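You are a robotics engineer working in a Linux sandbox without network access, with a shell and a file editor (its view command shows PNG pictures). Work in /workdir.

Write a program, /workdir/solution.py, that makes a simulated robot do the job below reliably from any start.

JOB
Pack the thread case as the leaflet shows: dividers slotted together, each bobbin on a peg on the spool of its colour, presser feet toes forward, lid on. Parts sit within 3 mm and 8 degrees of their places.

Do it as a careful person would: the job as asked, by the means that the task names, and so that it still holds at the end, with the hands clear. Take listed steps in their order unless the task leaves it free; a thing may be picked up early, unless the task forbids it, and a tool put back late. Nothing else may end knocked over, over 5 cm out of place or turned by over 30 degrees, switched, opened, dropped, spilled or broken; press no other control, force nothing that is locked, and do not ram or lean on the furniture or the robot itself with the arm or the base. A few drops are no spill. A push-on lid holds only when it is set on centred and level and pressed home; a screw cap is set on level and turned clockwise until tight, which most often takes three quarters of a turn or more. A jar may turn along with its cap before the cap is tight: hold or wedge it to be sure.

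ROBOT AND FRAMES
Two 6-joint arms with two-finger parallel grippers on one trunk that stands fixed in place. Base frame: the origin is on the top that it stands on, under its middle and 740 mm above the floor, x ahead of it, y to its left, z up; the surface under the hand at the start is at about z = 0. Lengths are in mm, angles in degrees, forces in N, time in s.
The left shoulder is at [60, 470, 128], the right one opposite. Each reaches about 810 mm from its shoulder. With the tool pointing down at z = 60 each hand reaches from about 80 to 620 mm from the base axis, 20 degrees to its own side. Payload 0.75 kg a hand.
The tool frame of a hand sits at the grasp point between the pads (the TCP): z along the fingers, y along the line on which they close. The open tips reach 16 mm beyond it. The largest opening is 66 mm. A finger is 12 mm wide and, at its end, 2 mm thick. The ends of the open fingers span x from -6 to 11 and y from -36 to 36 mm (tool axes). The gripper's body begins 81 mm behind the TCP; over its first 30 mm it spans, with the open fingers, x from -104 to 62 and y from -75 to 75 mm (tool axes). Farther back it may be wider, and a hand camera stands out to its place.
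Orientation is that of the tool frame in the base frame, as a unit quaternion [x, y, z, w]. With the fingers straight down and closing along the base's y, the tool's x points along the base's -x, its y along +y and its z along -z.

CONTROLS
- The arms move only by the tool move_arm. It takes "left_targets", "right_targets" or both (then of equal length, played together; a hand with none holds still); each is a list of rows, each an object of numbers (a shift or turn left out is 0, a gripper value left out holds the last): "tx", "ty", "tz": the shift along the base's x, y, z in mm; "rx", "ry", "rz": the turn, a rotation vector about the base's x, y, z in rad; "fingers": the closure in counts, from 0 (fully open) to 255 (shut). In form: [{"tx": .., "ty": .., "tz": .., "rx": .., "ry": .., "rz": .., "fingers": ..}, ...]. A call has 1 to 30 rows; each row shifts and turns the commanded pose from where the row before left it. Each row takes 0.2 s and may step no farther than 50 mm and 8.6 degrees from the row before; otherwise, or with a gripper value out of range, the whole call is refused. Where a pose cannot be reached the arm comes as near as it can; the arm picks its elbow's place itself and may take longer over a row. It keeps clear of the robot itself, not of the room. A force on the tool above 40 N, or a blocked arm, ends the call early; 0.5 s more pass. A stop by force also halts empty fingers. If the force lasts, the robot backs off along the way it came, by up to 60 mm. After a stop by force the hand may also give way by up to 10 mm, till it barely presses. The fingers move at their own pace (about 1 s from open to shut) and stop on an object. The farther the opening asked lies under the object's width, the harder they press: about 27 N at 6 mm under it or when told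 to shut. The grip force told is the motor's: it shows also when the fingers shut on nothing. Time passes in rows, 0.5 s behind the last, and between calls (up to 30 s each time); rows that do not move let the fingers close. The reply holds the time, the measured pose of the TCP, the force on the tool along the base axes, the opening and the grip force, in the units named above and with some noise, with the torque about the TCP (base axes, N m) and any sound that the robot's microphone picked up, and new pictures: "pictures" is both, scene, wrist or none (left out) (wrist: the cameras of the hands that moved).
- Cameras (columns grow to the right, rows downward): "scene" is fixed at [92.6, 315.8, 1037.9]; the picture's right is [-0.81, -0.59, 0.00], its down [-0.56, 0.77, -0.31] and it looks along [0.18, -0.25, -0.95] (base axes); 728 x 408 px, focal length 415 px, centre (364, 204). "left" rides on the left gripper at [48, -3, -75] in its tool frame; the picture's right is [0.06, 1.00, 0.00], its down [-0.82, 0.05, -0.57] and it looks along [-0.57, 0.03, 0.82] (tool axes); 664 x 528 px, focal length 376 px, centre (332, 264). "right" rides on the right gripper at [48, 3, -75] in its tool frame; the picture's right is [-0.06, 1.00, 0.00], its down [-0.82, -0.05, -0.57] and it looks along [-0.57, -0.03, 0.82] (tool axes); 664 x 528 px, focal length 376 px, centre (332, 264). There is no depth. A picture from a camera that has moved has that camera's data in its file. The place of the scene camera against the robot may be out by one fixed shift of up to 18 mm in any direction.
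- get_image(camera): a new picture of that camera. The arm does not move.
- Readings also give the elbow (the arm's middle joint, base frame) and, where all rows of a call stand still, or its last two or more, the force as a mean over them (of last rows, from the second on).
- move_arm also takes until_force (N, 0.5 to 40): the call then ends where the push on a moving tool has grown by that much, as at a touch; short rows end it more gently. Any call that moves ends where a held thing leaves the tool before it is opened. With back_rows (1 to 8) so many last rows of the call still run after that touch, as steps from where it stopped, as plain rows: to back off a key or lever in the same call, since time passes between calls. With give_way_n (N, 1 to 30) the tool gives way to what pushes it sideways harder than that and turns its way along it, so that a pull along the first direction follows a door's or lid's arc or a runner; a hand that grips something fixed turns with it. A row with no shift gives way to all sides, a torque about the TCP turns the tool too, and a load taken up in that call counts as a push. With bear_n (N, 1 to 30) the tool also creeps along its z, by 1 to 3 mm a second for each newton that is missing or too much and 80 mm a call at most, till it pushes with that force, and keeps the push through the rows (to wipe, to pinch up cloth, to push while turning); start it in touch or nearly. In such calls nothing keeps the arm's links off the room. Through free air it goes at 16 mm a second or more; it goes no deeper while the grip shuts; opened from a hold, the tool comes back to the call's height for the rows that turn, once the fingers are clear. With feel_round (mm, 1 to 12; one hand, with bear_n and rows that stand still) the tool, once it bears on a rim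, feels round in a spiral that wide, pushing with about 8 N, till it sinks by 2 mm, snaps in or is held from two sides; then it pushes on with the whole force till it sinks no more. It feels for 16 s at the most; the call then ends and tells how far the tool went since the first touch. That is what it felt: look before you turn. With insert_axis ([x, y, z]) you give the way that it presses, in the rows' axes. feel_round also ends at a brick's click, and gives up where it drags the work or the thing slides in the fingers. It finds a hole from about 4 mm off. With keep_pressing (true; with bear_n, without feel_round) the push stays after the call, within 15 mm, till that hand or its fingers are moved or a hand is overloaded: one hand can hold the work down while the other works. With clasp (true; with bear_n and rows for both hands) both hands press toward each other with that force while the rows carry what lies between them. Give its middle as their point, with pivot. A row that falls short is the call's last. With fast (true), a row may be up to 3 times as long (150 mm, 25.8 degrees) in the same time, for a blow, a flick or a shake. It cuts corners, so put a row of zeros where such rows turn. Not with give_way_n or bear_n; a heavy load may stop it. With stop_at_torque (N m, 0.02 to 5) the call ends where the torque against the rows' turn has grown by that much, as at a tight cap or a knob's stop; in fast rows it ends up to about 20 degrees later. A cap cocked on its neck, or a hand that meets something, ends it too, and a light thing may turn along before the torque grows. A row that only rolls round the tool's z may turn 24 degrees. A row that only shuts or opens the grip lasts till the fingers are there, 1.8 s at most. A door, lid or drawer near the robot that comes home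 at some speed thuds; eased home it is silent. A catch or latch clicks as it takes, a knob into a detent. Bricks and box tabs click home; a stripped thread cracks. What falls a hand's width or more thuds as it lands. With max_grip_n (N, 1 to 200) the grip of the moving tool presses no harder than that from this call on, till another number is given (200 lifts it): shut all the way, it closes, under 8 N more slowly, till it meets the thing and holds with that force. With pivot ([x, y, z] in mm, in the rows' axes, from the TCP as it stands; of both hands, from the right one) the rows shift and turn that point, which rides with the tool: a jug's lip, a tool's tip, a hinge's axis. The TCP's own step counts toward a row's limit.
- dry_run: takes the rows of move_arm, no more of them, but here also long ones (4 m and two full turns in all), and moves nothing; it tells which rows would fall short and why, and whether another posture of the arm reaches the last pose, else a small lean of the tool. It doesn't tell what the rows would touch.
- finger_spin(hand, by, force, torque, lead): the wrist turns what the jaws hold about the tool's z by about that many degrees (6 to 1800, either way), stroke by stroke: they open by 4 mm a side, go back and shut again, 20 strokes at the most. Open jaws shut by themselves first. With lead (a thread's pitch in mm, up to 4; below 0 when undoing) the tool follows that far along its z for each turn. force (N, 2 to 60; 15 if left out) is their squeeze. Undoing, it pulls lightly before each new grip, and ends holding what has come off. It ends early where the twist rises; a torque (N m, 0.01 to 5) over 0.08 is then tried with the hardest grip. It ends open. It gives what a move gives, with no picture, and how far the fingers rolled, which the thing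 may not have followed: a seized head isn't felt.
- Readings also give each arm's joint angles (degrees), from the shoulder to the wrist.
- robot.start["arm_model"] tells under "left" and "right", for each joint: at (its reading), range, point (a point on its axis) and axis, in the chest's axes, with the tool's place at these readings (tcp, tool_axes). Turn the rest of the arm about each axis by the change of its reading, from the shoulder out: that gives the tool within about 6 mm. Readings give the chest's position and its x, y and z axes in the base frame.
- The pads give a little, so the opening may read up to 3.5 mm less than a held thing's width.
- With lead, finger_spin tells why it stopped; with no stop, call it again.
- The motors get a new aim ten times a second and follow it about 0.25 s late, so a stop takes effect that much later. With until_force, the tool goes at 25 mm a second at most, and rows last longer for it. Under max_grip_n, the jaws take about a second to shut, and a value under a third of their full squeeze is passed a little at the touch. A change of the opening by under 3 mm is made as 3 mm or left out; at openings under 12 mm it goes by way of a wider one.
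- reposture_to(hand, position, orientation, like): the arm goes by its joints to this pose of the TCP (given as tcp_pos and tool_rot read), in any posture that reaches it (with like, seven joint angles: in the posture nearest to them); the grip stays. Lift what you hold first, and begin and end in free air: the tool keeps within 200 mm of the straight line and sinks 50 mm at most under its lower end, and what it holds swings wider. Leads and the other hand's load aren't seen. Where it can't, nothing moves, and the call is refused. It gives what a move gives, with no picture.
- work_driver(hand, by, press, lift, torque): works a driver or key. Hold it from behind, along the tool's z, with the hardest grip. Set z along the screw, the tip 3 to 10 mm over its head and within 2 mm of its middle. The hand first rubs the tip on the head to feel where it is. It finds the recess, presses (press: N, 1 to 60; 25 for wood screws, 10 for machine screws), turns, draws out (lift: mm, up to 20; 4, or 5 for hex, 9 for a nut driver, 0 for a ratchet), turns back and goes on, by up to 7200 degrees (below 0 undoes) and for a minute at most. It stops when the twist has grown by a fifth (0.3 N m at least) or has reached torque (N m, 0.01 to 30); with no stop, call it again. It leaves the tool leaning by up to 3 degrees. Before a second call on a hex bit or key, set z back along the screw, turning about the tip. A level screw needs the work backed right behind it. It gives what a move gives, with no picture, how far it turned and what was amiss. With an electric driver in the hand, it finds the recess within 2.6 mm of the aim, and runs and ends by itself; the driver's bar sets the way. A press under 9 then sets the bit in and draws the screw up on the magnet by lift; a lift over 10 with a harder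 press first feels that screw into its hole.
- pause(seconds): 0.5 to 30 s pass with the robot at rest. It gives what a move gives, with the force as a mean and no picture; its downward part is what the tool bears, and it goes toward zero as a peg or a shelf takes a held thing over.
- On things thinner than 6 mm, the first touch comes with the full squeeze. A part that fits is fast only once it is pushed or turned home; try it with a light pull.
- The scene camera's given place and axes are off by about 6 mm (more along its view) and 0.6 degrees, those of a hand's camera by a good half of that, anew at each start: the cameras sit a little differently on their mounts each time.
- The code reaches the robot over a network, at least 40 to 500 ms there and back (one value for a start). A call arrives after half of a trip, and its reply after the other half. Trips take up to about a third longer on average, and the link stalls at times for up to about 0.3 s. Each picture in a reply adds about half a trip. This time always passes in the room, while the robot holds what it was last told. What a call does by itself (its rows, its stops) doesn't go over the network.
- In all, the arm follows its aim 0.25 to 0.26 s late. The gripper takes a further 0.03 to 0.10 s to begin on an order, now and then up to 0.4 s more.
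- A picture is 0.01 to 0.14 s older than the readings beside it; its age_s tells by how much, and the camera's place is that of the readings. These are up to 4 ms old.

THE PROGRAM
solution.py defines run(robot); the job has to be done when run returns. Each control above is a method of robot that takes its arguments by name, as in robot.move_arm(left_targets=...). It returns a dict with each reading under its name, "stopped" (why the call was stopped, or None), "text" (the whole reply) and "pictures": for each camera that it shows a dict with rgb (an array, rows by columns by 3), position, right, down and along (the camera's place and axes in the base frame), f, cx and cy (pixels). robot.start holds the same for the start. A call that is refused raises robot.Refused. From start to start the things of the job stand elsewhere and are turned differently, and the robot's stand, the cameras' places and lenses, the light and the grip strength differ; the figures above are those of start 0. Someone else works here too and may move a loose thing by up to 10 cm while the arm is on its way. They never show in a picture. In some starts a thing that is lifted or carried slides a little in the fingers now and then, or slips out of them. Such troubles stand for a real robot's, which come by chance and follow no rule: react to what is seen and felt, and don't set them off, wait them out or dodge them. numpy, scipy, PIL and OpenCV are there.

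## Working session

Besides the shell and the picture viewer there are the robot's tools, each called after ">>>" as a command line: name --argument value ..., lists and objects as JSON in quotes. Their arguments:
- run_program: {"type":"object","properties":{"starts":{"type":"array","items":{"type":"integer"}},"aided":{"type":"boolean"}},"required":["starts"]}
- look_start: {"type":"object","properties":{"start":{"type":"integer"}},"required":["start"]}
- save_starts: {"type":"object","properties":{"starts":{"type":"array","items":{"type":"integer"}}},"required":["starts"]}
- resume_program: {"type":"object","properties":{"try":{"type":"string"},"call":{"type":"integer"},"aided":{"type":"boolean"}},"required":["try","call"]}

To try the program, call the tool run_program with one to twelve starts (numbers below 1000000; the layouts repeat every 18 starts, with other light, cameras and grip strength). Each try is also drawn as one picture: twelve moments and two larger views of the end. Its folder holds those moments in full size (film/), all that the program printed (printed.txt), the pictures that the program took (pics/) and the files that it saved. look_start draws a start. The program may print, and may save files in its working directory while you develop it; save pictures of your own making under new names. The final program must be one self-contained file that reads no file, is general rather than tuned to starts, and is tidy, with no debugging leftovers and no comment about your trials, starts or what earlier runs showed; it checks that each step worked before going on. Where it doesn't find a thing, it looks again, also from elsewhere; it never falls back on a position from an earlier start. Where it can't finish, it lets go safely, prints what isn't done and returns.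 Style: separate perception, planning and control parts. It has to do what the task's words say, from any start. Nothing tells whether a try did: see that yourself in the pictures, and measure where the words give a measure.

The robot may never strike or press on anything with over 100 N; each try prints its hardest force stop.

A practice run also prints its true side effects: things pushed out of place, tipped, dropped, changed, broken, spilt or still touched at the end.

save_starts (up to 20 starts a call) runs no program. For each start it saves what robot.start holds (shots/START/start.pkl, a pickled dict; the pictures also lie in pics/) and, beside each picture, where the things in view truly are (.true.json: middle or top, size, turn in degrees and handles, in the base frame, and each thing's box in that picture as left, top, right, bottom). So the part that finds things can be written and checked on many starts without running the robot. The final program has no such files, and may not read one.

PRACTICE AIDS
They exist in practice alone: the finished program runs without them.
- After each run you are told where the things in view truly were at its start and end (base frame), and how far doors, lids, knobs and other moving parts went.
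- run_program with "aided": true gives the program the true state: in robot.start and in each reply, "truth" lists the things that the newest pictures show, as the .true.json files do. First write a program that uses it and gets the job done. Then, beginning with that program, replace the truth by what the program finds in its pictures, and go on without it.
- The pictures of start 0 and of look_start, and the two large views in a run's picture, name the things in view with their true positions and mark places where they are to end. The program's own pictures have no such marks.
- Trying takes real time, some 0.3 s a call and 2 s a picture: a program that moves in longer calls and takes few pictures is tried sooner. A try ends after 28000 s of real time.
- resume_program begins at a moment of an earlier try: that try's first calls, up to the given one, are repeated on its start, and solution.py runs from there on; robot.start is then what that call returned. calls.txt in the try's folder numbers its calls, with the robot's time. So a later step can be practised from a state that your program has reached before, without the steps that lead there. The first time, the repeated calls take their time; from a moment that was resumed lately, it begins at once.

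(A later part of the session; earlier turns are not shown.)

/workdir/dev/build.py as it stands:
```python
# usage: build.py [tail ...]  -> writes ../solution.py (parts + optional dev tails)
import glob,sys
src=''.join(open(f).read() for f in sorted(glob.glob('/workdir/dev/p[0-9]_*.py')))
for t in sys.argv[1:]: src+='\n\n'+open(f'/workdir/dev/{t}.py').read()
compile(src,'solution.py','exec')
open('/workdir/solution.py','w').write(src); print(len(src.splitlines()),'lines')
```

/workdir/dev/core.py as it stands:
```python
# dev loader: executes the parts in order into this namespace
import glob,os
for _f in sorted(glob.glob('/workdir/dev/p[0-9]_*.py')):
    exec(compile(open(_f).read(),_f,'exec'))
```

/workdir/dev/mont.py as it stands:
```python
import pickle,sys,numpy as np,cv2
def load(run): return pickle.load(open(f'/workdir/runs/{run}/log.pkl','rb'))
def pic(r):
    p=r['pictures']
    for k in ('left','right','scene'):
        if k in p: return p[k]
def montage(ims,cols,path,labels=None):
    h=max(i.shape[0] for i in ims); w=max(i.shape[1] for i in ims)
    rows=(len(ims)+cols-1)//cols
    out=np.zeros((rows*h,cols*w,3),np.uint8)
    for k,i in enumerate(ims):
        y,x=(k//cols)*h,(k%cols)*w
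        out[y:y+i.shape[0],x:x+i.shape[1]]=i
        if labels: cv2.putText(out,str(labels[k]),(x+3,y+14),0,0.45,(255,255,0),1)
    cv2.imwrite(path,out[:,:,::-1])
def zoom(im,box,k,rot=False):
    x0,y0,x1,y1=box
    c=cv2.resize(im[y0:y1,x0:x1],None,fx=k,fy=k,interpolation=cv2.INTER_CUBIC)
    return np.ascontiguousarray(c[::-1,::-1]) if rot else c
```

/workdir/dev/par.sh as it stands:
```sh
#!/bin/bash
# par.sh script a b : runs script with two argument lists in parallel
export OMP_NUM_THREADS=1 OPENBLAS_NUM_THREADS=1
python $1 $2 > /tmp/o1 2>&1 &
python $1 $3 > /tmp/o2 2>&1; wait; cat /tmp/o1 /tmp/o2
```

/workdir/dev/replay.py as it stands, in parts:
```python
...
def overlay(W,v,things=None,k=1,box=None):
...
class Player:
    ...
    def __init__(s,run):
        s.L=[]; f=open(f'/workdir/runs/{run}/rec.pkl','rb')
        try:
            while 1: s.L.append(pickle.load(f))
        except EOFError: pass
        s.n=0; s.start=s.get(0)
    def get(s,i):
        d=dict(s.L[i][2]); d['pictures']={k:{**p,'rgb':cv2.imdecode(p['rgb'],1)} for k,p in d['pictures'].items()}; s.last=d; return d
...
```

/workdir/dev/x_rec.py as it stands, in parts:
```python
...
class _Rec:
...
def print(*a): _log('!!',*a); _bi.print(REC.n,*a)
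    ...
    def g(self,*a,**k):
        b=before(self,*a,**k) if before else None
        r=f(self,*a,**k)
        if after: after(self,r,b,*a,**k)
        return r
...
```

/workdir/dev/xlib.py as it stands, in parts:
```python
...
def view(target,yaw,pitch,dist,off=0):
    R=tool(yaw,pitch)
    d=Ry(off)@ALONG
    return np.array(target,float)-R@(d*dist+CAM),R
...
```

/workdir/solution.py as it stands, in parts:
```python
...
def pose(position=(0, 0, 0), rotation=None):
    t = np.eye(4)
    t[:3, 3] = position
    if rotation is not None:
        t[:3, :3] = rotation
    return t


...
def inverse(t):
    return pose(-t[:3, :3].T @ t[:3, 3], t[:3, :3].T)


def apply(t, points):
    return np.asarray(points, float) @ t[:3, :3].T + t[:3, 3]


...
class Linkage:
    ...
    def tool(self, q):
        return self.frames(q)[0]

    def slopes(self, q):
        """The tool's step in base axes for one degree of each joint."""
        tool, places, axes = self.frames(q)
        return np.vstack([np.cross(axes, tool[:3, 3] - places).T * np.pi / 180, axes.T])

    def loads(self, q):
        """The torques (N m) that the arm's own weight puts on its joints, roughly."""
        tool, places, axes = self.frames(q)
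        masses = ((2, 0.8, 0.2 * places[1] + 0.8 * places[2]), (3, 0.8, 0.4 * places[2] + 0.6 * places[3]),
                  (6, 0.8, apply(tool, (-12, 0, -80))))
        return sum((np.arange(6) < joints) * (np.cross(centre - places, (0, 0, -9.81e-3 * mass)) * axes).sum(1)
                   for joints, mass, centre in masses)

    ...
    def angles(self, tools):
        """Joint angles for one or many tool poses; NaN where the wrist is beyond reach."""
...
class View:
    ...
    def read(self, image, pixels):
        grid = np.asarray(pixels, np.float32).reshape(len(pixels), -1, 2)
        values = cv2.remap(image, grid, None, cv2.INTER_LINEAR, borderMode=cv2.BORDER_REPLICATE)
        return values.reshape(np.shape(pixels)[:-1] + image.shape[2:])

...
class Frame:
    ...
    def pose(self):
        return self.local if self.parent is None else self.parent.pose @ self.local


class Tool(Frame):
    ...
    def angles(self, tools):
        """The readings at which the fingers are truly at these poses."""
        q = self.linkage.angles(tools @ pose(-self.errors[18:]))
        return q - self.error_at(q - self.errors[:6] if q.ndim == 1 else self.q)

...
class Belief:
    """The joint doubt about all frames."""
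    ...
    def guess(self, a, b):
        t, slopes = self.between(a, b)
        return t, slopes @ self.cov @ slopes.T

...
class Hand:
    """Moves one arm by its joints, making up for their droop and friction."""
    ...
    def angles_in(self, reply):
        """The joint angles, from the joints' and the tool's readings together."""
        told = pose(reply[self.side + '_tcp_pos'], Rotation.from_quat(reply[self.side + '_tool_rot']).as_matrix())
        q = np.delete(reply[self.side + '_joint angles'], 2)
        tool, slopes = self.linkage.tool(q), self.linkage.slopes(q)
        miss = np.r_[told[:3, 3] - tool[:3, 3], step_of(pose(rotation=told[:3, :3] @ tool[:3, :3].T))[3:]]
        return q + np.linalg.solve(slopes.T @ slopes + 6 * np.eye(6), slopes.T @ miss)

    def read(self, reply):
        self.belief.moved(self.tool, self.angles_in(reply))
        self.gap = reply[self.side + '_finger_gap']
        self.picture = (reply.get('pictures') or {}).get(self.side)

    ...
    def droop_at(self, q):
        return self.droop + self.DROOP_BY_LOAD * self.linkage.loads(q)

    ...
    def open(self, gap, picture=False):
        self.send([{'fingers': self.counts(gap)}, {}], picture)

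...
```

```bash
cd /workdir/runs; grep -v "^[0-9]* find .* [01]\.[0-9]* \[([^)]*)\]$" 012_start36/log.txt | sed -n 7,62p; echo; grep -v "find" 012_start37/log.txt | sed -n 7,40p
```

```text
15    m case True 0.44 0.84 w30 [-0.5 1.9 -1.2 0.0 0.6 -0.0]
16    m case True 0.28 0.75 w34 [1.2 0.7 -1.8 -0.2 0.2 -0.1]
20 find red spool 15 0.98 [(np.float64(0.98), 438, 193, 0)]
20 find teal spool 15 0.87 [(np.float64(0.87), 333, 200, 0)]
20 find purple spool 15 1.10 [(np.float64(1.1), 120, 175, 0)]
20 find foot block 15 1.38 [(np.float64(1.38), 306, -290, 0)]
20 find oil bottle 15 1.07 [(np.float64(1.07), 325, -138, 0)]
20 find pin tin 15 0.96 [(np.float64(0.96), 197, -31, 0)]
20 find rack 15 1.19 [(np.float64(1.19), 411, 371, 0)]
20 find peg strip 15 1.32 [(np.float64(1.32), 502, 50, 0)]
20 find bobbin strip 15 1.13 [(np.float64(1.13), 291, 336, 0)]
20 find lid 15 1.01 [(np.float64(1.01), 473, -231, 0)]
20 find long divider 15 1.05 [(np.float64(1.05), 451, 375, 0)]
20 find short divider 15 1.25 [(np.float64(1.25), 412, 374, 0)]
20 find short divider 15 1.23 [(np.float64(1.23), 371, 374, 0)]
20 find red bobbin 15 1.04 [(np.float64(1.04), 305, 282, 1)]
20 find teal bobbin 15 0.72 [(np.float64(0.72), 280, 394, 0), (np.float64(0.72), 280, 394, 0)]
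20 find purple bobbin 15 0.84 [(np.float64(0.84), 292, 338, 0)]
20 find peg 15 0.93 [(np.float64(0.93), 251, 43, 0)]
20 find peg 15 0.92 [(np.float64(0.92), 322, -212, 0)]
20 find peg 15 0.81 [(np.float64(0.81), 247, 211, 0)]
20 find gold foot 15 1.03 [(np.float64(1.03), 465, -79, 0)]
20 find white foot 15 0.72 [(np.float64(0.72), 190, -179, 0), (np.float64(0.3), 252, -609, 119), (np.float64(0.1), 705, -631, 119)]
20 find black foot 15 0.95 [(np.float64(0.95), 175, -324, 0)]
22 find teal bobbin 1 0.00 [(np.float64(0.55), 281, 396, 0), (np.float64(0.55), 281, 396, 0)]
22 find teal bobbin 15 0.74 [(np.float64(0.74), 280, 395, 0), (np.float64(0.74), 280, 395, 0)]
23 find teal bobbin 1 0.58 [(np.float64(0.58), 281, 396, 0), (np.float64(0.58), 281, 396, 0)]
24 find white foot 1 0.83 [(np.float64(0.83), 192, -175, 0)]
24 PICK long divider left cost 0.0 [451.1 375.4 11.1] grip [0.0 0.0 14.0] 1 lean 0 to case
25    m rack True 0.40 0.80 w12 [-0.5 3.0 2.3 0.4 -0.3 0.1]
25    m long divider True 0.54 0.90 w10 [-0.0 0.1 0.0 0.3 0.0 0.2]
26    m rack True 0.35 0.81 w7 [-0.4 0.3 0.5 0.2 -0.0 -0.0]
26    m long divider True 0.51 0.76 w11 [-0.1 0.2 -0.0 0.0 -0.1 0.1]
27    settle 0 [0.3 -0.6 0.1]
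29    g miss [-0.7 0.3 -0.7] F [-1.2 -0.4 -6.5]
29  picked gap 3.1 [-0.4 0.0 1.1 0.0 0.0 0.0]
30    m long divider True 0.37 0.64 w9 [-0.6 -0.1 -0.0 -0.3 -0.6 0.1]
30    m case True 0.46 0.82 w3 far1.07 [-1.8 -0.9 -0.2 -0.0 0.2 -0.1]
31    m long divider True 0.45 0.66 w9 [-0.0 -0.0 0.0 -0.0 -0.0 -0.0]
31    m case True 0.59 0.80 w3 far1.14 [-0.4 -0.0 -0.2 0.0 -0.1 -0.0]
37    settle 5 [0.7 -0.5 1.1] [0.4 -0.5 0.0]
38    g miss [0.5 0.1 1.2] F [6.9 -8.0 2.3]
39    g miss [0.9 0.5 12.1] F [1.7 -2.0 16.9]
41    settle 1 [-0.2 0.2 0.9] [-0.0 0.2 0.6]
42    g miss [1.2 0.6 0.6] F [1.3 -1.2 3.4]
43    g miss [1.4 0.4 12.3] F [1.5 -1.4 17.7]
49    settle 5 [0.7 0.2 -0.8] [0.8 0.2 -0.2]
50    g miss [0.7 -0.3 1.3] F [1.1 0.7 2.4]
51    g miss [1.1 -1.3 12.7] F [1.2 -1.6 16.7]
52    g miss [0.2 0.2 1.3] F [-1.2 0.0 -6.0]
52 !! the long divider does not go home
54    g miss [-0.7 0.0 1.2] F [-0.1 -1.4 -5.8]
55    m long divider True 0.38 0.54 w9 SHIFT [-0.4 0.1 2.8 0.7 -2.0 0.4]
55    m case True 0.47 0.84 w3 far1.11 [-0.6 -0.1 -0.1 -0.0 0.1 -0.0]
56    m long divider True 0.42 0.55 w9 [0.0 -0.1 -0.0 -0.3 -0.1 -0.0]
56    m case True 0.56 0.79 w3 far1.04 [0.1 0.1 -0.3 0.0 -0.0 -0.0]

16    m case True 0.43 0.72 w39 [0.4 0.5 0.6 0.1 0.1 -0.1]
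33 PICK long divider left cost 0.0 [521.6 233.3 9.5] grip [0.0 0.0 14.0] 1 lean 1 to case
35    m rack True 0.35 0.69 w9 [-1.1 2.1 -0.7 0.1 -0.0 0.2]
35    m long divider True 0.47 0.89 w10 [-0.1 0.3 -0.2 0.0 -0.2 -0.2]
36    m rack True 0.34 0.64 w6 far0.86 [0.1 0.4 -0.0 0.1 0.1 -0.2]
36    m long divider True 0.50 0.86 w11 [-0.2 0.1 0.1 -0.1 -0.1 0.1]
37    settle 0 [0.2 -0.4 -1.4]
39    g miss [-0.4 0.8 -1.6] F [0.5 0.1 -5.7]
39  picked gap 3.0 [-0.4 0.0 1.5 0.0 0.1 0.0]
40    m long divider True 0.54 0.49 w9 [-0.8 -0.1 0.0 0.4 -0.4 0.1]
40    m case True 0.47 0.67 w3 far0.84 [-0.0 1.0 0.5 0.0 -0.0 0.1]
41    m long divider True 0.52 0.52 w9 [-0.1 -0.0 0.0 -0.0 0.1 -0.0]
41    m case True 0.45 0.64 w3 far0.72 [0.1 -0.1 -0.3 -0.0 0.1 0.0]
47    settle 5 [-0.5 2.1 -0.8] [-0.5 1.9 -0.6]
48    g miss [0.5 -0.2 1.5] F [0.5 0.1 4.4]
49    g miss [0.5 -0.3 4.7] F [1.6 -5.0 8.3]
55    settle 5 [0.4 -0.3 0.4] [0.4 -0.6 0.5]
56    g miss [0.5 -0.8 6.6] F [3.5 -7.0 11.3]
62    settle 5 [-0.1 0.9 -1.9] [-0.1 0.9 -1.6]
63    g miss [0.5 -0.2 4.4] F [0.5 -0.3 4.0]
64    g miss [0.6 -0.8 2.6] F [0.5 -0.5 -6.3]
64 !! the long divider does not go home
66    g miss [-0.1 -0.2 4.1] F [0.1 -0.5 -6.7]
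67    m long divider True 0.57 0.51 w9 [-0.1 -0.0 0.3 0.0 0.1 0.0]
67    m case True 0.48 0.68 w4 far0.96 [-0.0 0.7 0.4 0.0 -0.1 0.0]
68    m long divider True 0.52 0.50 w9 [-0.0 -0.0 0.1 -0.0 0.0 0.0]
68    m case True 0.44 0.67 w3 far1.00 [0.0 0.3 -0.6 0.0 0.1 0.1]
69    settle 0 [-0.3 -0.0 -0.1] [-0.3 0.2 -0.3]
70    g miss [0.4 -0.3 2.0] F [1.4 -1.4 6.0]
71    g miss [0.6 -0.4 16.6] F [-0.3 2.5 21.8]
77    settle 5 [-0.6 -0.1 -0.3] [-0.7 0.6 -0.8]
78    g miss [-0.3 -1.5 3.0] F [-0.2 -1.7 4.7]
79    g miss [0.0 -2.4 16.6] F [-0.8 0.6 20.3]
85    settle 5 [-0.4 -0.1 -0.5] [-0.4 0.2 -0.9]
```

```bash
cd /workdir/dev; cat > x_push.py <<'E'
def run(robot):
    r=robot.start; out=[]
    f=lambda r:'z%.1f F%.0f'%(r['left_tcp_pos'][2],r['left_ft_force'][2])
    out.append(f(r)); ims=[robot.get_image(camera='left')['pictures']['left']['rgb']]
    for k in range(7):
        r=robot.move_arm(left_targets=[{'tz':-3},{}]); out.append(f(r))
        if r['stopped']: out.append(r['stopped']); break
    print(*out,sep=', '); print(r['text'][-500:])
    ims.append(robot.get_image(camera='left')['pictures']['left']['rgb'])
    r=robot.move_arm(left_targets=[{'tz':10},{'tz':10},{}]); print(f(r))
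    r=robot.move_arm(left_targets=[{'fingers':180},{}]); print(f(r))
    r=robot.move_arm(left_targets=[{'tz':40},{'tz':30,'fingers':0},{},{},{}],pictures='wrist'); ims.append(r['pictures']['left']['rgb'])
    cv2.imwrite('push.png',np.hstack([i[::-1,::-1,::-1] for i in ims]))
E
python build.py x_push
```

```text
1910 lines
```

>>> resume_program --try "012_start36" --call 39 --aided true

```text
start 36: the program ran to its end; ended at 165 s after 12 calls; force stops 0; side effects: none; picture: runs/013_start36/film.png
truly, at the start (base frame, mm): thread case middle [347.0, 40.0, 15.0], turned -92.0 degrees; long divider middle [446.0, 374.0, 22.0], turned -88.0 degrees; short divider middle [366.0, 372.0, 22.0], turned -88.0 degrees; short divider middle [406.0, 373.0, 22.0], turned -88.0 degrees; red spool middle [432.0, 192.0, 29.0], turned 88.0 degrees; bobbin peg middle [243.0, 43.0, 19.0], turned -1.0 degrees; red bobbin middle [299.0, 281.0, 30.0], turned -78.0 degrees; teal spool middle [328.0, 201.0, 29.0], turned -170.0 degrees; bobbin peg middle [313.0, -210.0, 19.0], turned 67.0 degrees; teal bobbin middle [275.0, 395.0, 30.0], turned -78.0 degrees; purple spool middle [117.0, 176.0, 29.0], turned -143.0 degrees; purple bobbin middle [287.0, 338.0, 30.0], turned -78.0 degrees; foot block middle [298.0, -285.0, 19.0], turned -78.0 degrees; gold presser foot middle [455.0, -80.0, 19.0], turned 175.0 degrees; white presser foot middle [181.0, -178.0, 19.0], turned 65.0 degrees; black presser foot middle [165.0, -322.0, 19.0], turned 172.0 degrees
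truly, at the end (base frame, mm): thread case middle [347.0, 39.0, 15.0], turned -92.0 degrees; long divider middle [350.0, 39.0, 29.0], turned -91.0 degrees; short divider middle [364.0, 372.0, 22.0], turned -89.0 degrees; short divider middle [404.0, 373.0, 22.0], turned -89.0 degrees; red spool middle [432.0, 192.0, 29.0], turned 88.0 degrees; bobbin peg middle [243.0, 43.0, 19.0], turned -1.0 degrees; red bobbin middle [299.0, 281.0, 30.0], turned -78.0 degrees; teal spool middle [328.0, 201.0, 29.0], turned -170.0 degrees; bobbin peg middle [313.0, -210.0, 19.0], turned 67.0 degrees; teal bobbin middle [275.0, 395.0, 30.0], turned -78.0 degrees; purple spool middle [117.0, 176.0, 29.0], turned -143.0 degrees; purple bobbin middle [287.0, 338.0, 30.0], turned -78.0 degrees; foot block middle [298.0, -285.0, 19.0], turned -78.0 degrees; gold presser foot middle [455.0, -80.0, 19.0], turned 175.0 degrees; white presser foot middle [181.0, -178.0, 19.0], turned 65.0 degrees; black presser foot middle [165.0, -322.0, 19.0], turned 172.0 degrees
z37.4 F18, z37.4 F19, z37.4 F22, z37.3 F26, z36.7 F26, z35.3 F28, z33.7 F27, z31.6 F27
bow: [191.9, 273.1, 320.8]
right_tcp_pos: [247.2, -556.4, 276.6]
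right_tool_rot: [0.224, 0.974, 0.004, -0.016]
right_ft_force: [5.1, -0.5, 4.4]
right_wrist_torque: [0.1, 0.02, -0.09]
right_finger_gap: 66.0
right_gripper_force: 0.1
right_joint angles: [-24.9, -26.9, 0.0, 106.5, 0.1, 102.2, 0.9]
right_elbow: [-14.9, -435.1, 423.0]
left joints allow a turn about the tool's z of: [130.0, -210.0]
chest position: [0.1, -0.0, 127.8]
chest axes: [[1.0, 0.0, 0.0003], [0.0, 1.0, 0.0], [-0.0003, 0.0, 1.0]]
z31.4 F7
z24.2 F3
```

View /workdir/runs/013_start36/push.png

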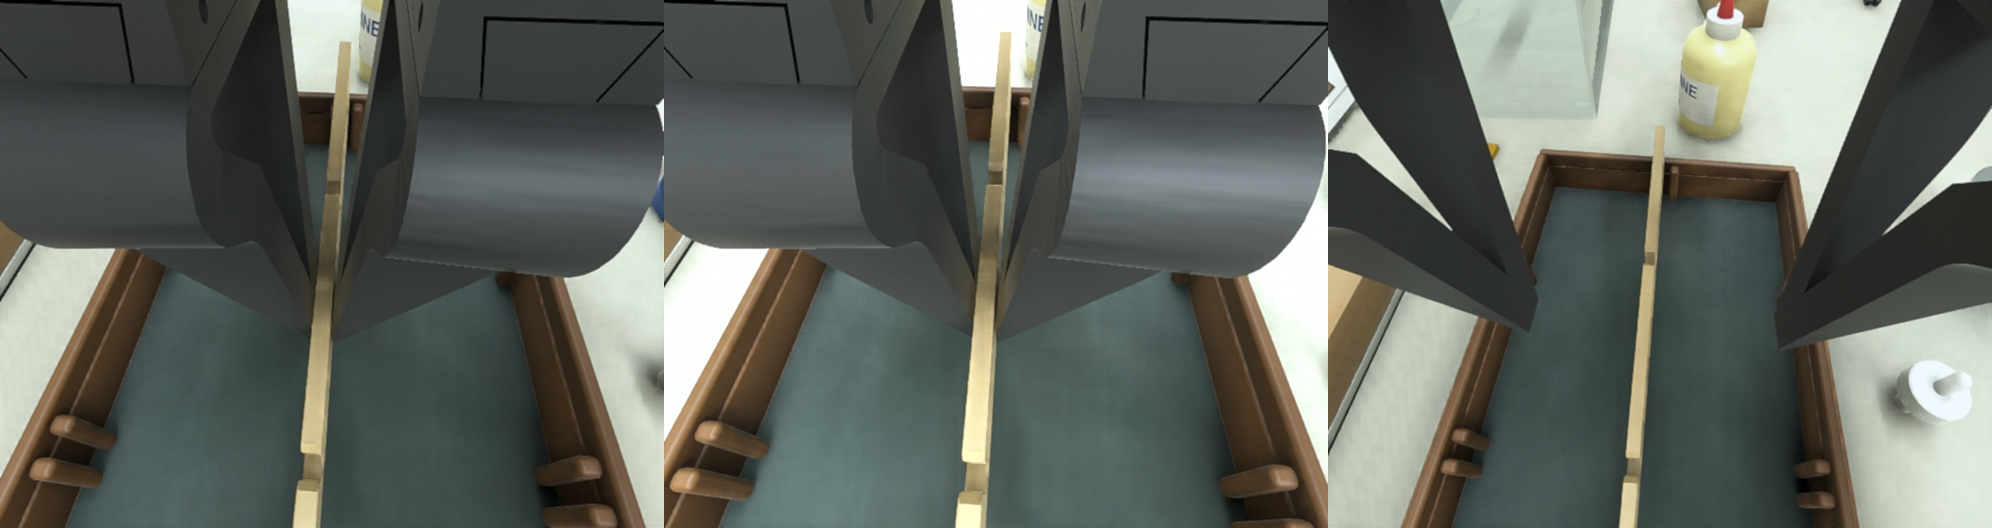

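```bash
cd /workdir/dev; python - <<'E'
s=open('replay.py').read()
s=s.replace('''        s.L=[]; f=open(f'/workdir/runs/{run}/rec.pkl','rb')
        try:
            while 1: s.L.append(pickle.load(f))
        except EOFError: pass
''','''        s.L=[]
        for name in sorted(glob.glob(f'/workdir/runs/{run}/rec*.pkl')):
            f=open(name,'rb')
            try:
                while 1: s.L.append(pickle.load(f))
            except EOFError: pass
''')
open('replay.py','w').write(s)
E
cat > rp.py <<'E'
# replays a run with its own solution.py:  ns=prepare(run); ns['_wrap'](...); go(ns,run,upto)
from replay import *
def prepare(run):
    ns={'__name__':'sol'}; exec(compile(open(f'/workdir/runs/{run}/solution.py').read(),'sol','exec'),ns); return ns
def go(ns,run,upto=None):
    p=Player(run); p.L=p.L[:upto+1] if upto else p.L
    try: ns['run'](p)
    except EOFError as e: print(e)
E
cat > t17.py <<'E'
from rp import *
run=sys.argv[1]; ns=prepare(run); ims=[]
def after(H,r,b,view,hand,place):
    R=ns['REC']; J=ns['JOB']; T={t['name']:t for t in R.last['truth']}
    if not ims: print(T['long divider'])
    th=hand.held; est=apply(inverse(J.case.pose)@th.pose,th.kind.shape.middle)-(0,0,15)
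    tr=(np.array(T[th.name]['centre'])-T['thread case']['centre'])@J.case.pose[:3,:3]
    print(R.n,'est',est,'true',tr,'cam x',(inverse(J.case.pose)@view.camera.pose)[0,3].round(), 'sd',np.sqrt(np.diag(J.world.belief.guess(J.case,th)[1])))
    if len(ims)<2: ims.append(overlay(J.world,view,[th,J.case],1.5))
ns['_wrap'](ns['Handler'],'watch_both',after)
go(ns,run,120)
montage(ims,2,f'/workdir/v/{run[-2:]}.png')
E
./par.sh t17.py 012_start36 012_start37
```

```text
{'name': 'long divider', 'centre': [345.0, 37.0, 67.0], 'size': [197.0, 4.0, 24.0], 'yaw': -92.0, 'tilt': 0, 'foot_top_z': [55.0, 79.0]}
30 est [ 1.8 -2.4 52.1] true [ 2.9 -1.8 52. ] cam x -42.0 sd [0.3 0.2 0.4 0.2 0.3 0.1]
31 est [-1.5  1.2 34.2] true [-1.1  2.1 34. ] cam x -44.0 sd [0.2 0.2 0.3 0.2 0.2 0.1]
52 the long divider does not go home
55 est [ 0.3  0.7 57.2] true [ 1.8  1.2 55. ] cam x -43.0 sd [0.3 0.2 0.5 0.2 0.4 0.1]
56 est [-0.3 -0.5 35.2] true [ 0.9  0.1 32. ] cam x -39.0 sd [0.2 0.2 0.3 0.2 0.3 0.1]
80 the long divider does not go home
83 est [-0.5 -0.3 57.8] true [ 1.8  1.3 52. ] cam x -38.0 sd [0.3 0.2 0.5 0.2 0.5 0.1]
84 est [-1.1 -0.4 34.8] true [ 1.9  1.2 29. ] cam x -42.0 sd [0.2 0.2 0.4 0.2 0.4 0.1]
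109 the long divider does not go home
112 est [ 0.1  0.5 50.3] true [ 1.9  1.2 45. ] cam x -41.0 sd [0.2 0.2 0.3 0.1 0.3 0.1]
113 est [ 1.   0.8 37.2] true [ 2.9  1.2 32. ] cam x -41.0 sd [0.2 0.1 0.3 0.1 0.3 0.1]
replay diverged at 121 move_arm
{'name': 'long divider', 'centre': [207.0, -30.0, 62.0], 'size': [197.0, 4.0, 24.0], 'yaw': -178.0, 'tilt': 0, 'foot_top_z': [50.0, 74.0]}
40 est [-1.5 -0.6 50.5] true [-3.2 -0.8 47. ] cam x 41.0 sd [0.3 0.2 0.4 0.2 0.4 0.1]
41 est [ 1.2 -1.2 35.9] true [-0.2 -0.9 32. ] cam x 43.0 sd [0.2 0.2 0.4 0.2 0.3 0.1]
64 the long divider does not go home
67 est [ 0.4 -2.6 58.1] true [-1.3 -2.9 54. ] cam x 43.0 sd [0.2 0.2 0.3 0.2 0.2 0.1]
68 est [-0.5  0.9 36.5] true [-2.1  0.1 32. ] cam x 42.0 sd [0.2 0.2 0.3 0.1 0.2 0.1]
88 the long divider does not go home
91 est [ 0.1 -0.2 53.4] true [-1.2  0.1 50. ] cam x 42.0 sd [0.2 0.2 0.3 0.1 0.2 0.1]
92 est [ 0.9  0.4 36.7] true [-0.1  1.  33. ] cam x 43.0 sd [0.2 0.1 0.3 0.1 0.2 0.1]
111 the long divider does not go home
114 est [-0.4 -0.2 52.9] true [-1.2  0.1 49. ] cam x 42.0 sd [0.2 0.2 0.3 0.1 0.2 0.1]
115 est [-0.2 -0.5 36.5] true [-1.1  0.1 33. ] cam x 42.0 sd [0.2 0.1 0.3 0.1 0.2 0.1]
replay diverged at 121 move_arm
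```

View /workdir/v/36.png

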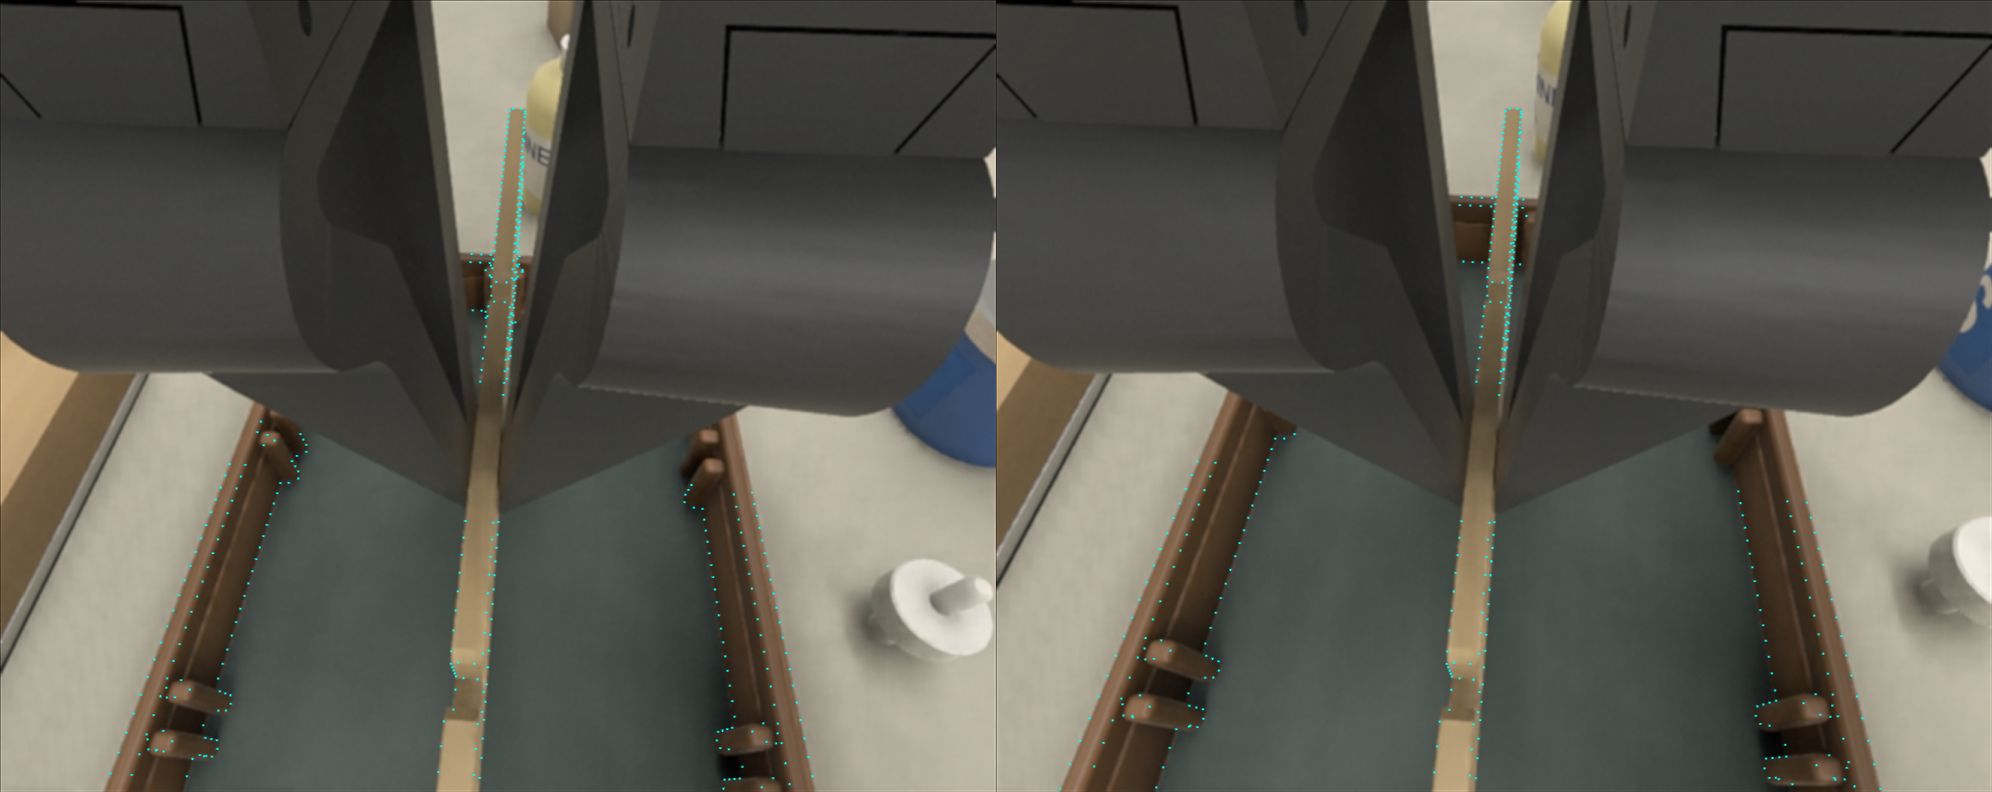

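```bash
cd /workdir/dev; cat dimfit.py | head -60; cat > t18.py <<'E'
from replay import *
ims=[]
for run,n in (('012_start36',25),('012_start36',26),('012_start37',35),('012_start37',36),('012_start37',41),('012_start36',22)):
    p=Player(run); ims.append(np.ascontiguousarray(pic(p.get(n))['rgb'][::-1,::-1]))
montage(ims,3,'/workdir/v/a.png')
E
python t18.py
```

```text
from core import *
import pickle, inspect, time
from mont import *
np.set_printoptions(suppress=True,linewidth=200,precision=2)
_p,_cams,_nom=pickle.load(open('/workdir/dev/fing.pkl','rb'))
def mount(start,side): return pose((0,0,-3.45))@_nom[side]@nudge(_cams[(start%18,side)])
def toolpose(r,s): return pose(r[s+'_tcp_pos'],Rotation.from_quat(r[s+'_tool_rot']).as_matrix())
def getview(r,start):
    side=[k for k in r['pictures'] if k!='scene'][0] if 'cmd' not in r else r['cmd'][0]
    v=View(r['pictures'][side]); m=mount(start,side); hide_fingers(v,m,r[side+'_finger_gap'])
    v.cam=toolpose(r,side)@m; v.side=side; v.mount=m; v.q=np.delete(r[side+'_joint angles'],2); v.tool=toolpose(r,side)
    return v
def loose_cov(v,t,mm=5,deg=2.5):
    G=carry_step(inverse(t)@inverse(v.mount)@pose((0,0,-150)))
    return G@np.diag([mm]*3+[deg]*3)**2@G.T
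def draw(v,shape,t,others=(),k=1,box=None,gamma=.7,up=None):
    im=(255*(np.clip(v.rgb,0,255)/255)**gamma).astype(np.uint8)
    P,_,_=visible_edges(v,shape,t,list(others),t[:3,2] if up is None else up,most=900); px=v.project(apply(t,P))
    if box=='auto':
        c=v.project(apply(t,shape.middle)); h=int(shape.radius/apply(t,shape.middle)[2]*v.f*1.1); k=k/(2*h); box=(c[0]-h,c[1]-h,c[0]+h,c[1]+h)
    if box is None: box=(0,0,im.shape[1],im.shape[0])
    M=np.array([[k,0,-box[0]*k],[0,k,-box[1]*k]],float)
    im=cv2.warpAffine(im,M,(int(round((box[2]-box[0])*k)),int(round((box[3]-box[1])*k))),flags=cv2.INTER_CUBIC)
    for p in (px-box[:2])*k: cv2.circle(im,(int(p[0]*16),int(p[1]*16)),10,(0,255,255),-1,cv2.LINE_AA,4)
    return np.ascontiguousarray(im[::-1,::-1])
def remap_points(s0,s1,P):
    # move edge points of s0 along with their solids to s1
    out=P.copy(); best=np.full(len(P),1e9)
    for f0,h0,f1,h1 in zip(s0.frames,s0.halves,s1.frames,s1.halves):
        l=apply(inverse(f0),P); d=np.abs(l)-h0; e=np.sort(np.abs(d),1)[:,1]+np.maximum(d.max(1),0)
        m=e<best-1e-6; out[m]=apply(f1,l[m]/h0*h1); best[m]=e[m]
    for c0,c1 in zip(s0.cones,s1.cones):
        u=(P[:,2]-c0[0])/(c0[1]-c0[0]); r=np.hypot(P[:,0],P[:,1]); e=np.abs(r-(c0[2]+u*(c0[3]-c0[2])))+np.maximum(np.abs(u-.5)-.5,0)*(c0[1]-c0[0])
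        m=e<best-1e-6; k=(c1[2]+u*(c1[3]-c1[2]))/np.maximum(r,1e-6); out[m]=np.c_[P[:,0]*k,P[:,1]*k,c1[0]+u*(c1[1]-c1[0])][m]; best[m]=e[m]
    return out
def dimfit(builder,items,free,rounds=6,sig=1.5,dims=None,covs=None):
    d={k:float(v.default) for k,v in inspect.signature(builder).parameters.items() if isinstance(v.default,(int,float))}
    if dims: d.update(dims)
    d0=dict(d); n=len(free)
    for it in range(rounds):
        s0=builder(**d); alts=[builder(**{**d,k:d[k]+.01}) for k in free]
        H=np.eye(n)/sig**2; b=np.array([d0[k]-d[k] for k in free])/sig**2; back=[]; ms=[]
        for it_ in items:
            v,t=it_[:2]
            P,Tn,ch=visible_edges(v,s0,t,[],t[:3,2],most=700); seen=apply(t,P); ac=v.across(seen,Tn@t[:3,:3].T)
            J=edge_slopes(v,t,P,ac); D=np.stack([(J[:,:3]*(remap_points(s0,a,P)-P)/.01).sum(1) for a in alts],1)
            wh,wt=edge_candidates(v,v.project(seen),ac,ch,6); width=max(.7,2.5*.7**it)
            sh=wt*np.exp(-.5*(wh/width)**2); ms.append((wt*np.exp(-.5*wh**2)).max(1).mean()); sh/=sh.sum(1,keepdims=True)+.1
            c=sh.sum(1); y=(sh*wh).sum(1)
            A=(J.T*c)@J+np.eye(6)*1e-2; B=(J.T*c)@D; g=J.T@y
            if len(it_)>2: Pi=np.linalg.inv(it_[3]); A=A+Pi; g=g+Pi@step_of(inverse(t)@it_[2])
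            Ai=np.linalg.inv(A); H+=(D.T*c)@D-B.T@Ai@B; b+=D.T@y-B.T@Ai@g; back.append((Ai,B,g))
        x=np.linalg.solve(H,b)
        for k,dx in zip(free,x): d[k]+=dx
        for it_,(Ai,B,g) in zip(items,back): it_[1]=it_[1]@nudge(Ai@(g-B@x))
    print('match',np.round(np.mean(ms),3),{k:round(float(d[k]),2) for k in free},'sd',np.sqrt(np.diag(np.linalg.inv(H))))
    return d
```

View /workdir/v/a.png

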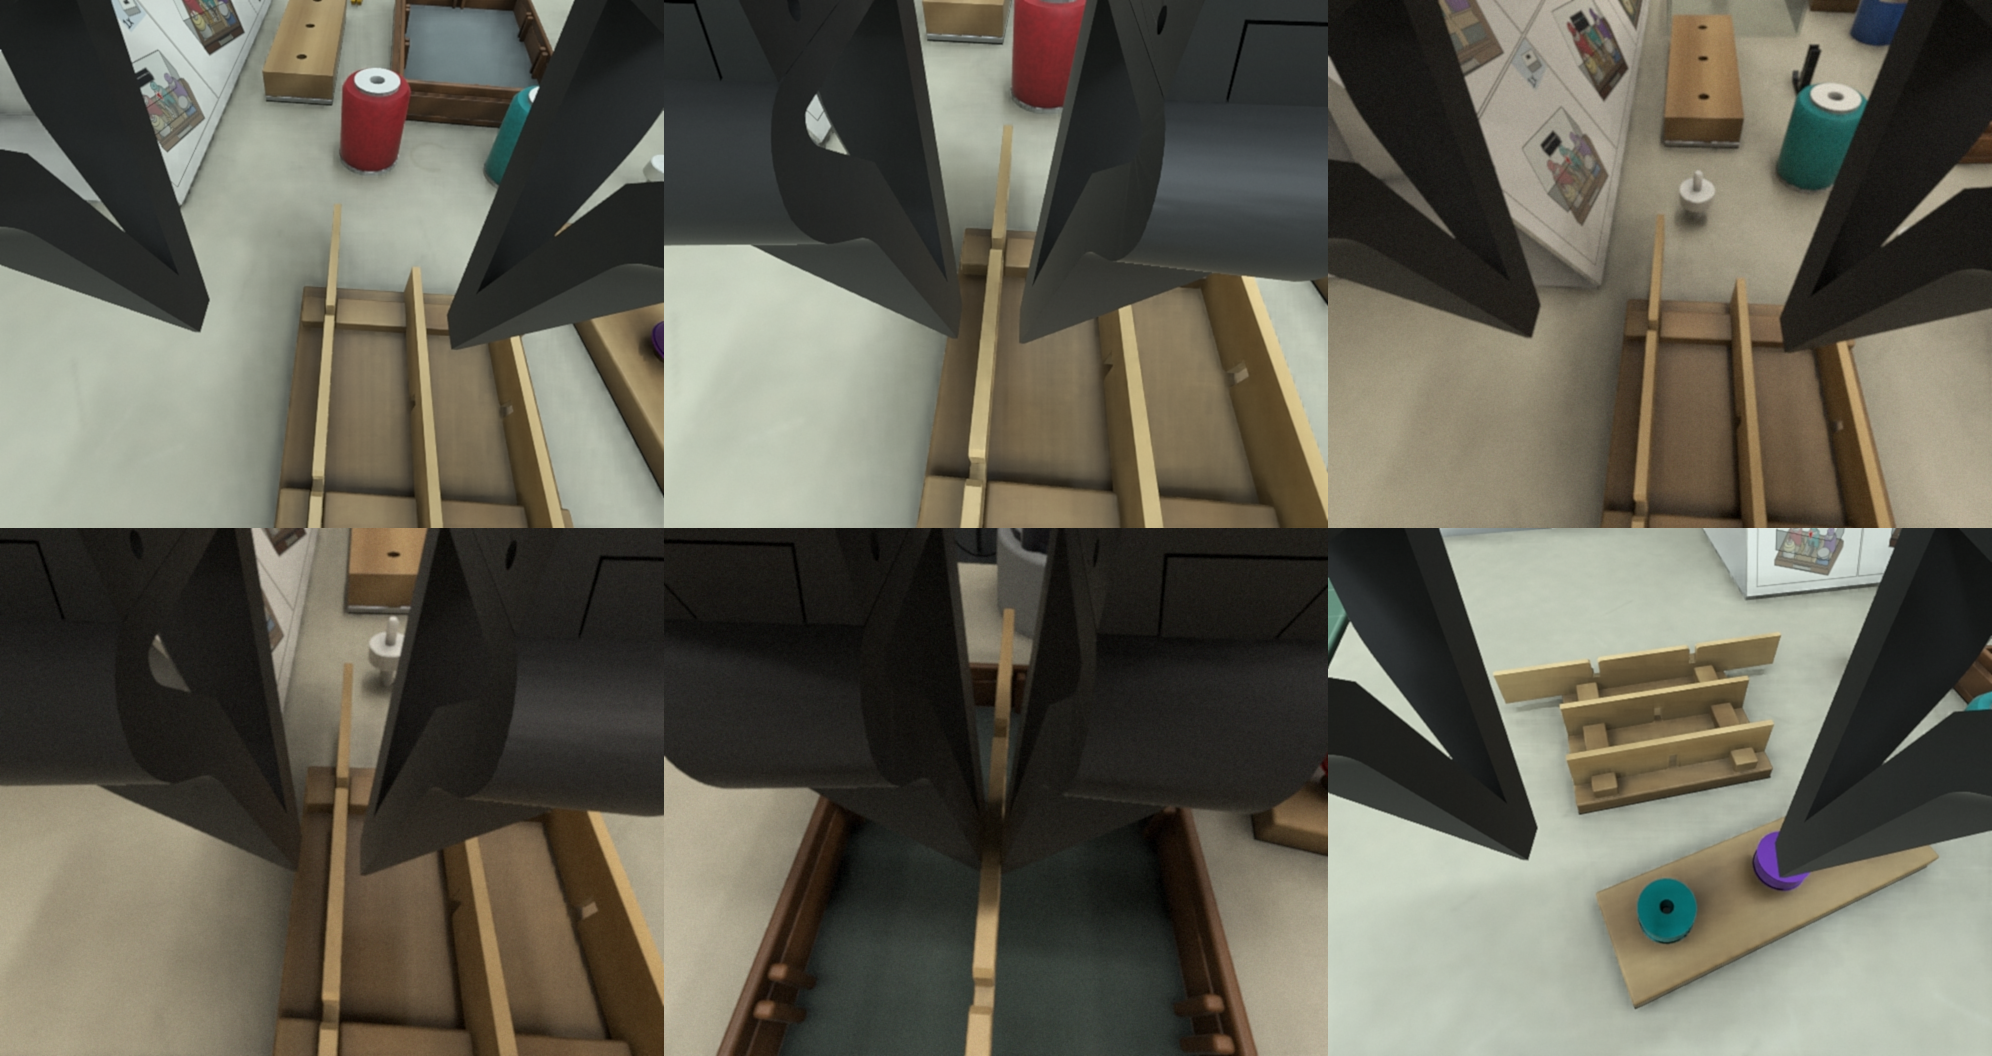

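```bash
cd /workdir/dev; cat > t18.py <<'E'
from replay import *
im=cv2.imread('/workdir/runs/013_start36/push.png')[:,:,::-1]; g=lambda i:(255*(i/255.)**.65).astype(np.uint8)
p=Player('012_start36'); h=np.ascontiguousarray(pic(p.get(31))['rgb'][::-1,::-1])
ims=[zoom(g(h),(295,100,385,190),5),zoom(g(im),(295,75,385,165),5),zoom(g(im),(1615,125,1705,215),5),
 zoom(g(im),(20,405,120,505),4.5),zoom(g(im),(270,425,360,515),5),zoom(g(im),(1170,430,1290,528),3.75)]
montage(ims,3,'/workdir/v/a.png')
E
python t18.py
```

```text
(no output)
```

View /workdir/v/a.png

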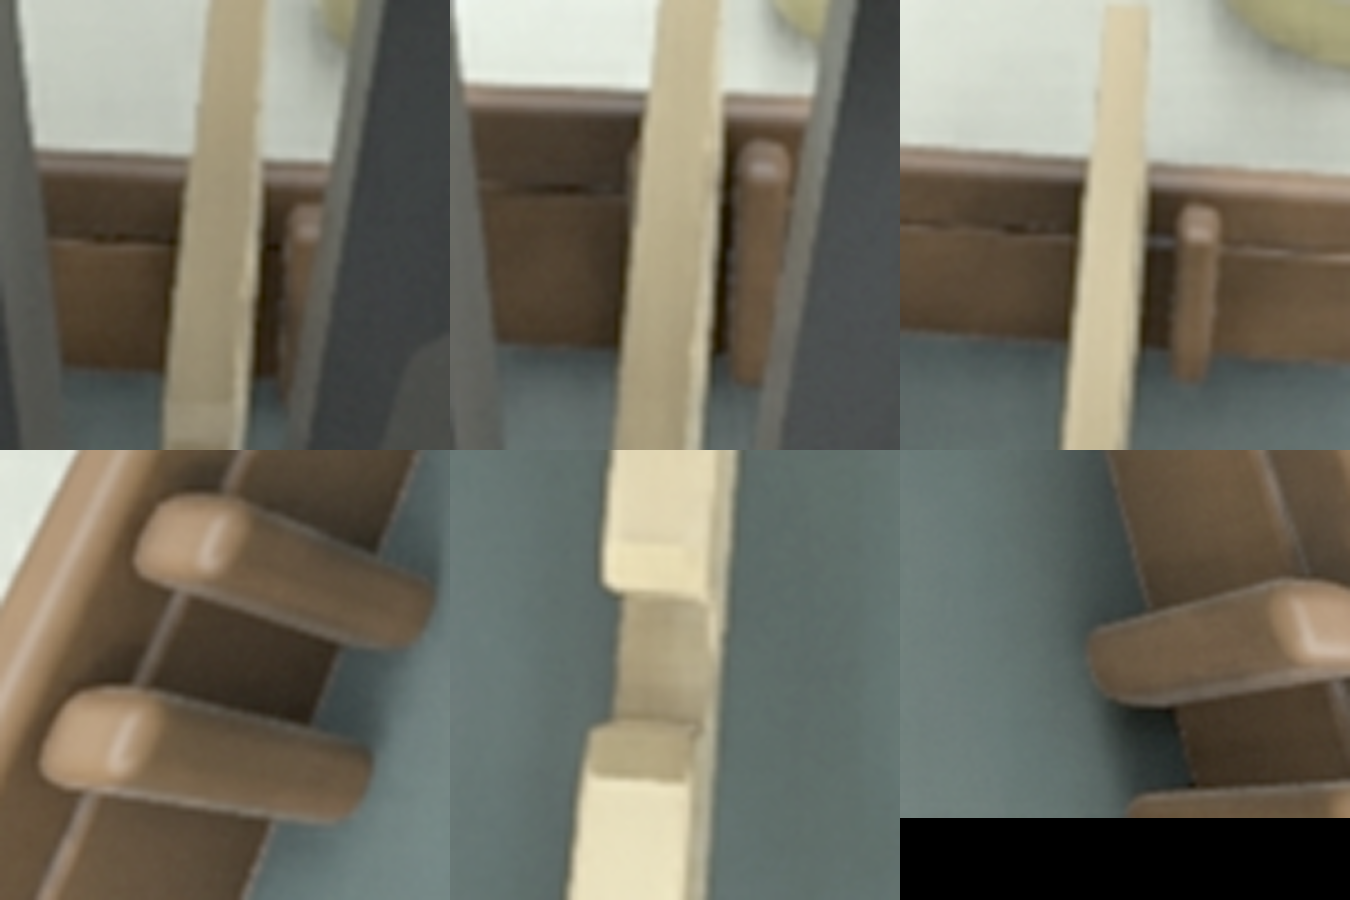

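```bash
cd /workdir/dev
cat > t19.py <<'E'
from replay import *
from scipy.optimize import least_squares
def moves(run,side='left'):
    p=Player(run); h=Hand(p,side,Belief()); T=None; out=[]; q0=h.tool.q
    for name,kw,d in p.L[1:]:
        if name=='reposture_to' and kw['hand']==side: T=pose(kw['position'],Rotation.from_quat(kw['orientation']).as_matrix()); q0=h.angles_in(d)
        elif side+'_targets' in kw:
            T0=T.copy()
            for r in kw[side+'_targets']:
                T[:3,3]+=[r.get(k,0) for k in('tx','ty','tz')]; T[:3,:3]=Rotation.from_rotvec([r.get(k,0) for k in('rx','ry','rz')]).as_matrix()@T[:3,:3]
            q=h.angles_in(d); out.append((h.linkage.angles(T),q0,q,T[2,3],T0[2,3],np.abs(T-T0).max()>0)); q0=q
    return h,out
if __name__=='__main__':
  for run in sys.argv[1:]:
    h,M=moves(run); M=[m for m in M[25:] if m[3]>52 and m[5]]
    A,Q0,Q=(np.array([m[i] for m in M]) for i in range(3)); print(run,len(M),'q',Q.mean(0),'model droop',h.droop_at(Q[0]),'play',h.PLAY+h.PLAY_BY_LOAD*abs(h.linkage.loads(Q[0])))
    for j in range(6):
        d=Q[:,j]-Q0[:,j]; e=Q[:,j]-A[:,j]; up,dn,st=d>.04,d<-.04,abs(d)<=.04
        r=np.where(up,e-e[up].mean(),np.where(dn,e-e[dn].mean(),np.nan)); k=np.isfinite(r[1:]*r[:-1])
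        print(' j%d up %d %.2f±%.2f dn %d %.2f±%.2f stuck %d %.2f±%.2f ac %.2f  mm/deg %.1f'%(j+1,up.sum(),e[up].mean(),e[up].std(),dn.sum(),e[dn].mean(),e[dn].std(),st.sum(),e[st].mean(),e[st].std(),np.corrcoef(r[1:][k],r[:-1][k])[0,1],np.linalg.norm(h.linkage.slopes(Q[0])[:2,j])))
E
python t19.py 012_start36 012_start37 2>&1 | grep -v Warn
```

```text
012_start36 131 q [ 56.03  39.46  63.96  -0.1   79.15 -40.1 ] model droop [0.   1.3  0.52 0.   0.09 0.  ] play [0.3  0.81 0.39 0.12 0.1  0.27]
 j1 up 21 -0.08±0.20 dn 14 0.24±0.15 stuck 96 0.06±0.19 ac 0.66  mm/deg 9.1
 j2 up 37 0.71±0.54 dn 47 1.94±0.28 stuck 47 1.23±0.55 ac -0.09  mm/deg 1.4
 j3 up 43 0.19±0.29 dn 53 0.97±0.29 stuck 35 0.64±0.38 ac 0.31  mm/deg 4.8
 j4 up 40 -0.04±0.12 dn 37 -0.08±0.10 stuck 54 -0.03±0.07 ac 0.07  mm/deg 3.4
 j5 up 57 0.21±0.22 dn 59 0.11±0.24 stuck 15 0.16±0.12 ac 0.27  mm/deg 3.5
 j6 up 38 -0.26±0.19 dn 43 0.02±0.17 stuck 50 -0.12±0.19 ac 0.21  mm/deg 0.0
012_start37 143 q [  73.16   37.06   66.91    1.06   76.93 -101.99] model droop [0.   1.28 0.51 0.   0.09 0.  ] play [0.3  0.8  0.39 0.12 0.1  0.27]
 j1 up 9 -0.29±0.11 dn 7 0.25±0.20 stuck 127 -0.01±0.18 ac 1.00  mm/deg 9.0
 j2 up 53 0.62±0.49 dn 41 2.02±0.39 stuck 49 1.48±0.72 ac 0.08  mm/deg 1.4
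 j3 up 45 0.18±0.36 dn 58 0.97±0.50 stuck 40 0.66±0.55 ac 0.41  mm/deg 4.9
 j4 up 33 -0.09±0.09 dn 28 -0.11±0.10 stuck 82 -0.08±0.10 ac 0.23  mm/deg 3.4
 j5 up 63 -0.03±0.33 dn 64 -0.04±0.28 stuck 16 0.03±0.19 ac 0.17  mm/deg 3.5
 j6 up 33 -0.23±0.25 dn 36 0.07±0.17 stuck 74 -0.09±0.22 ac 0.54  mm/deg 0.0
```

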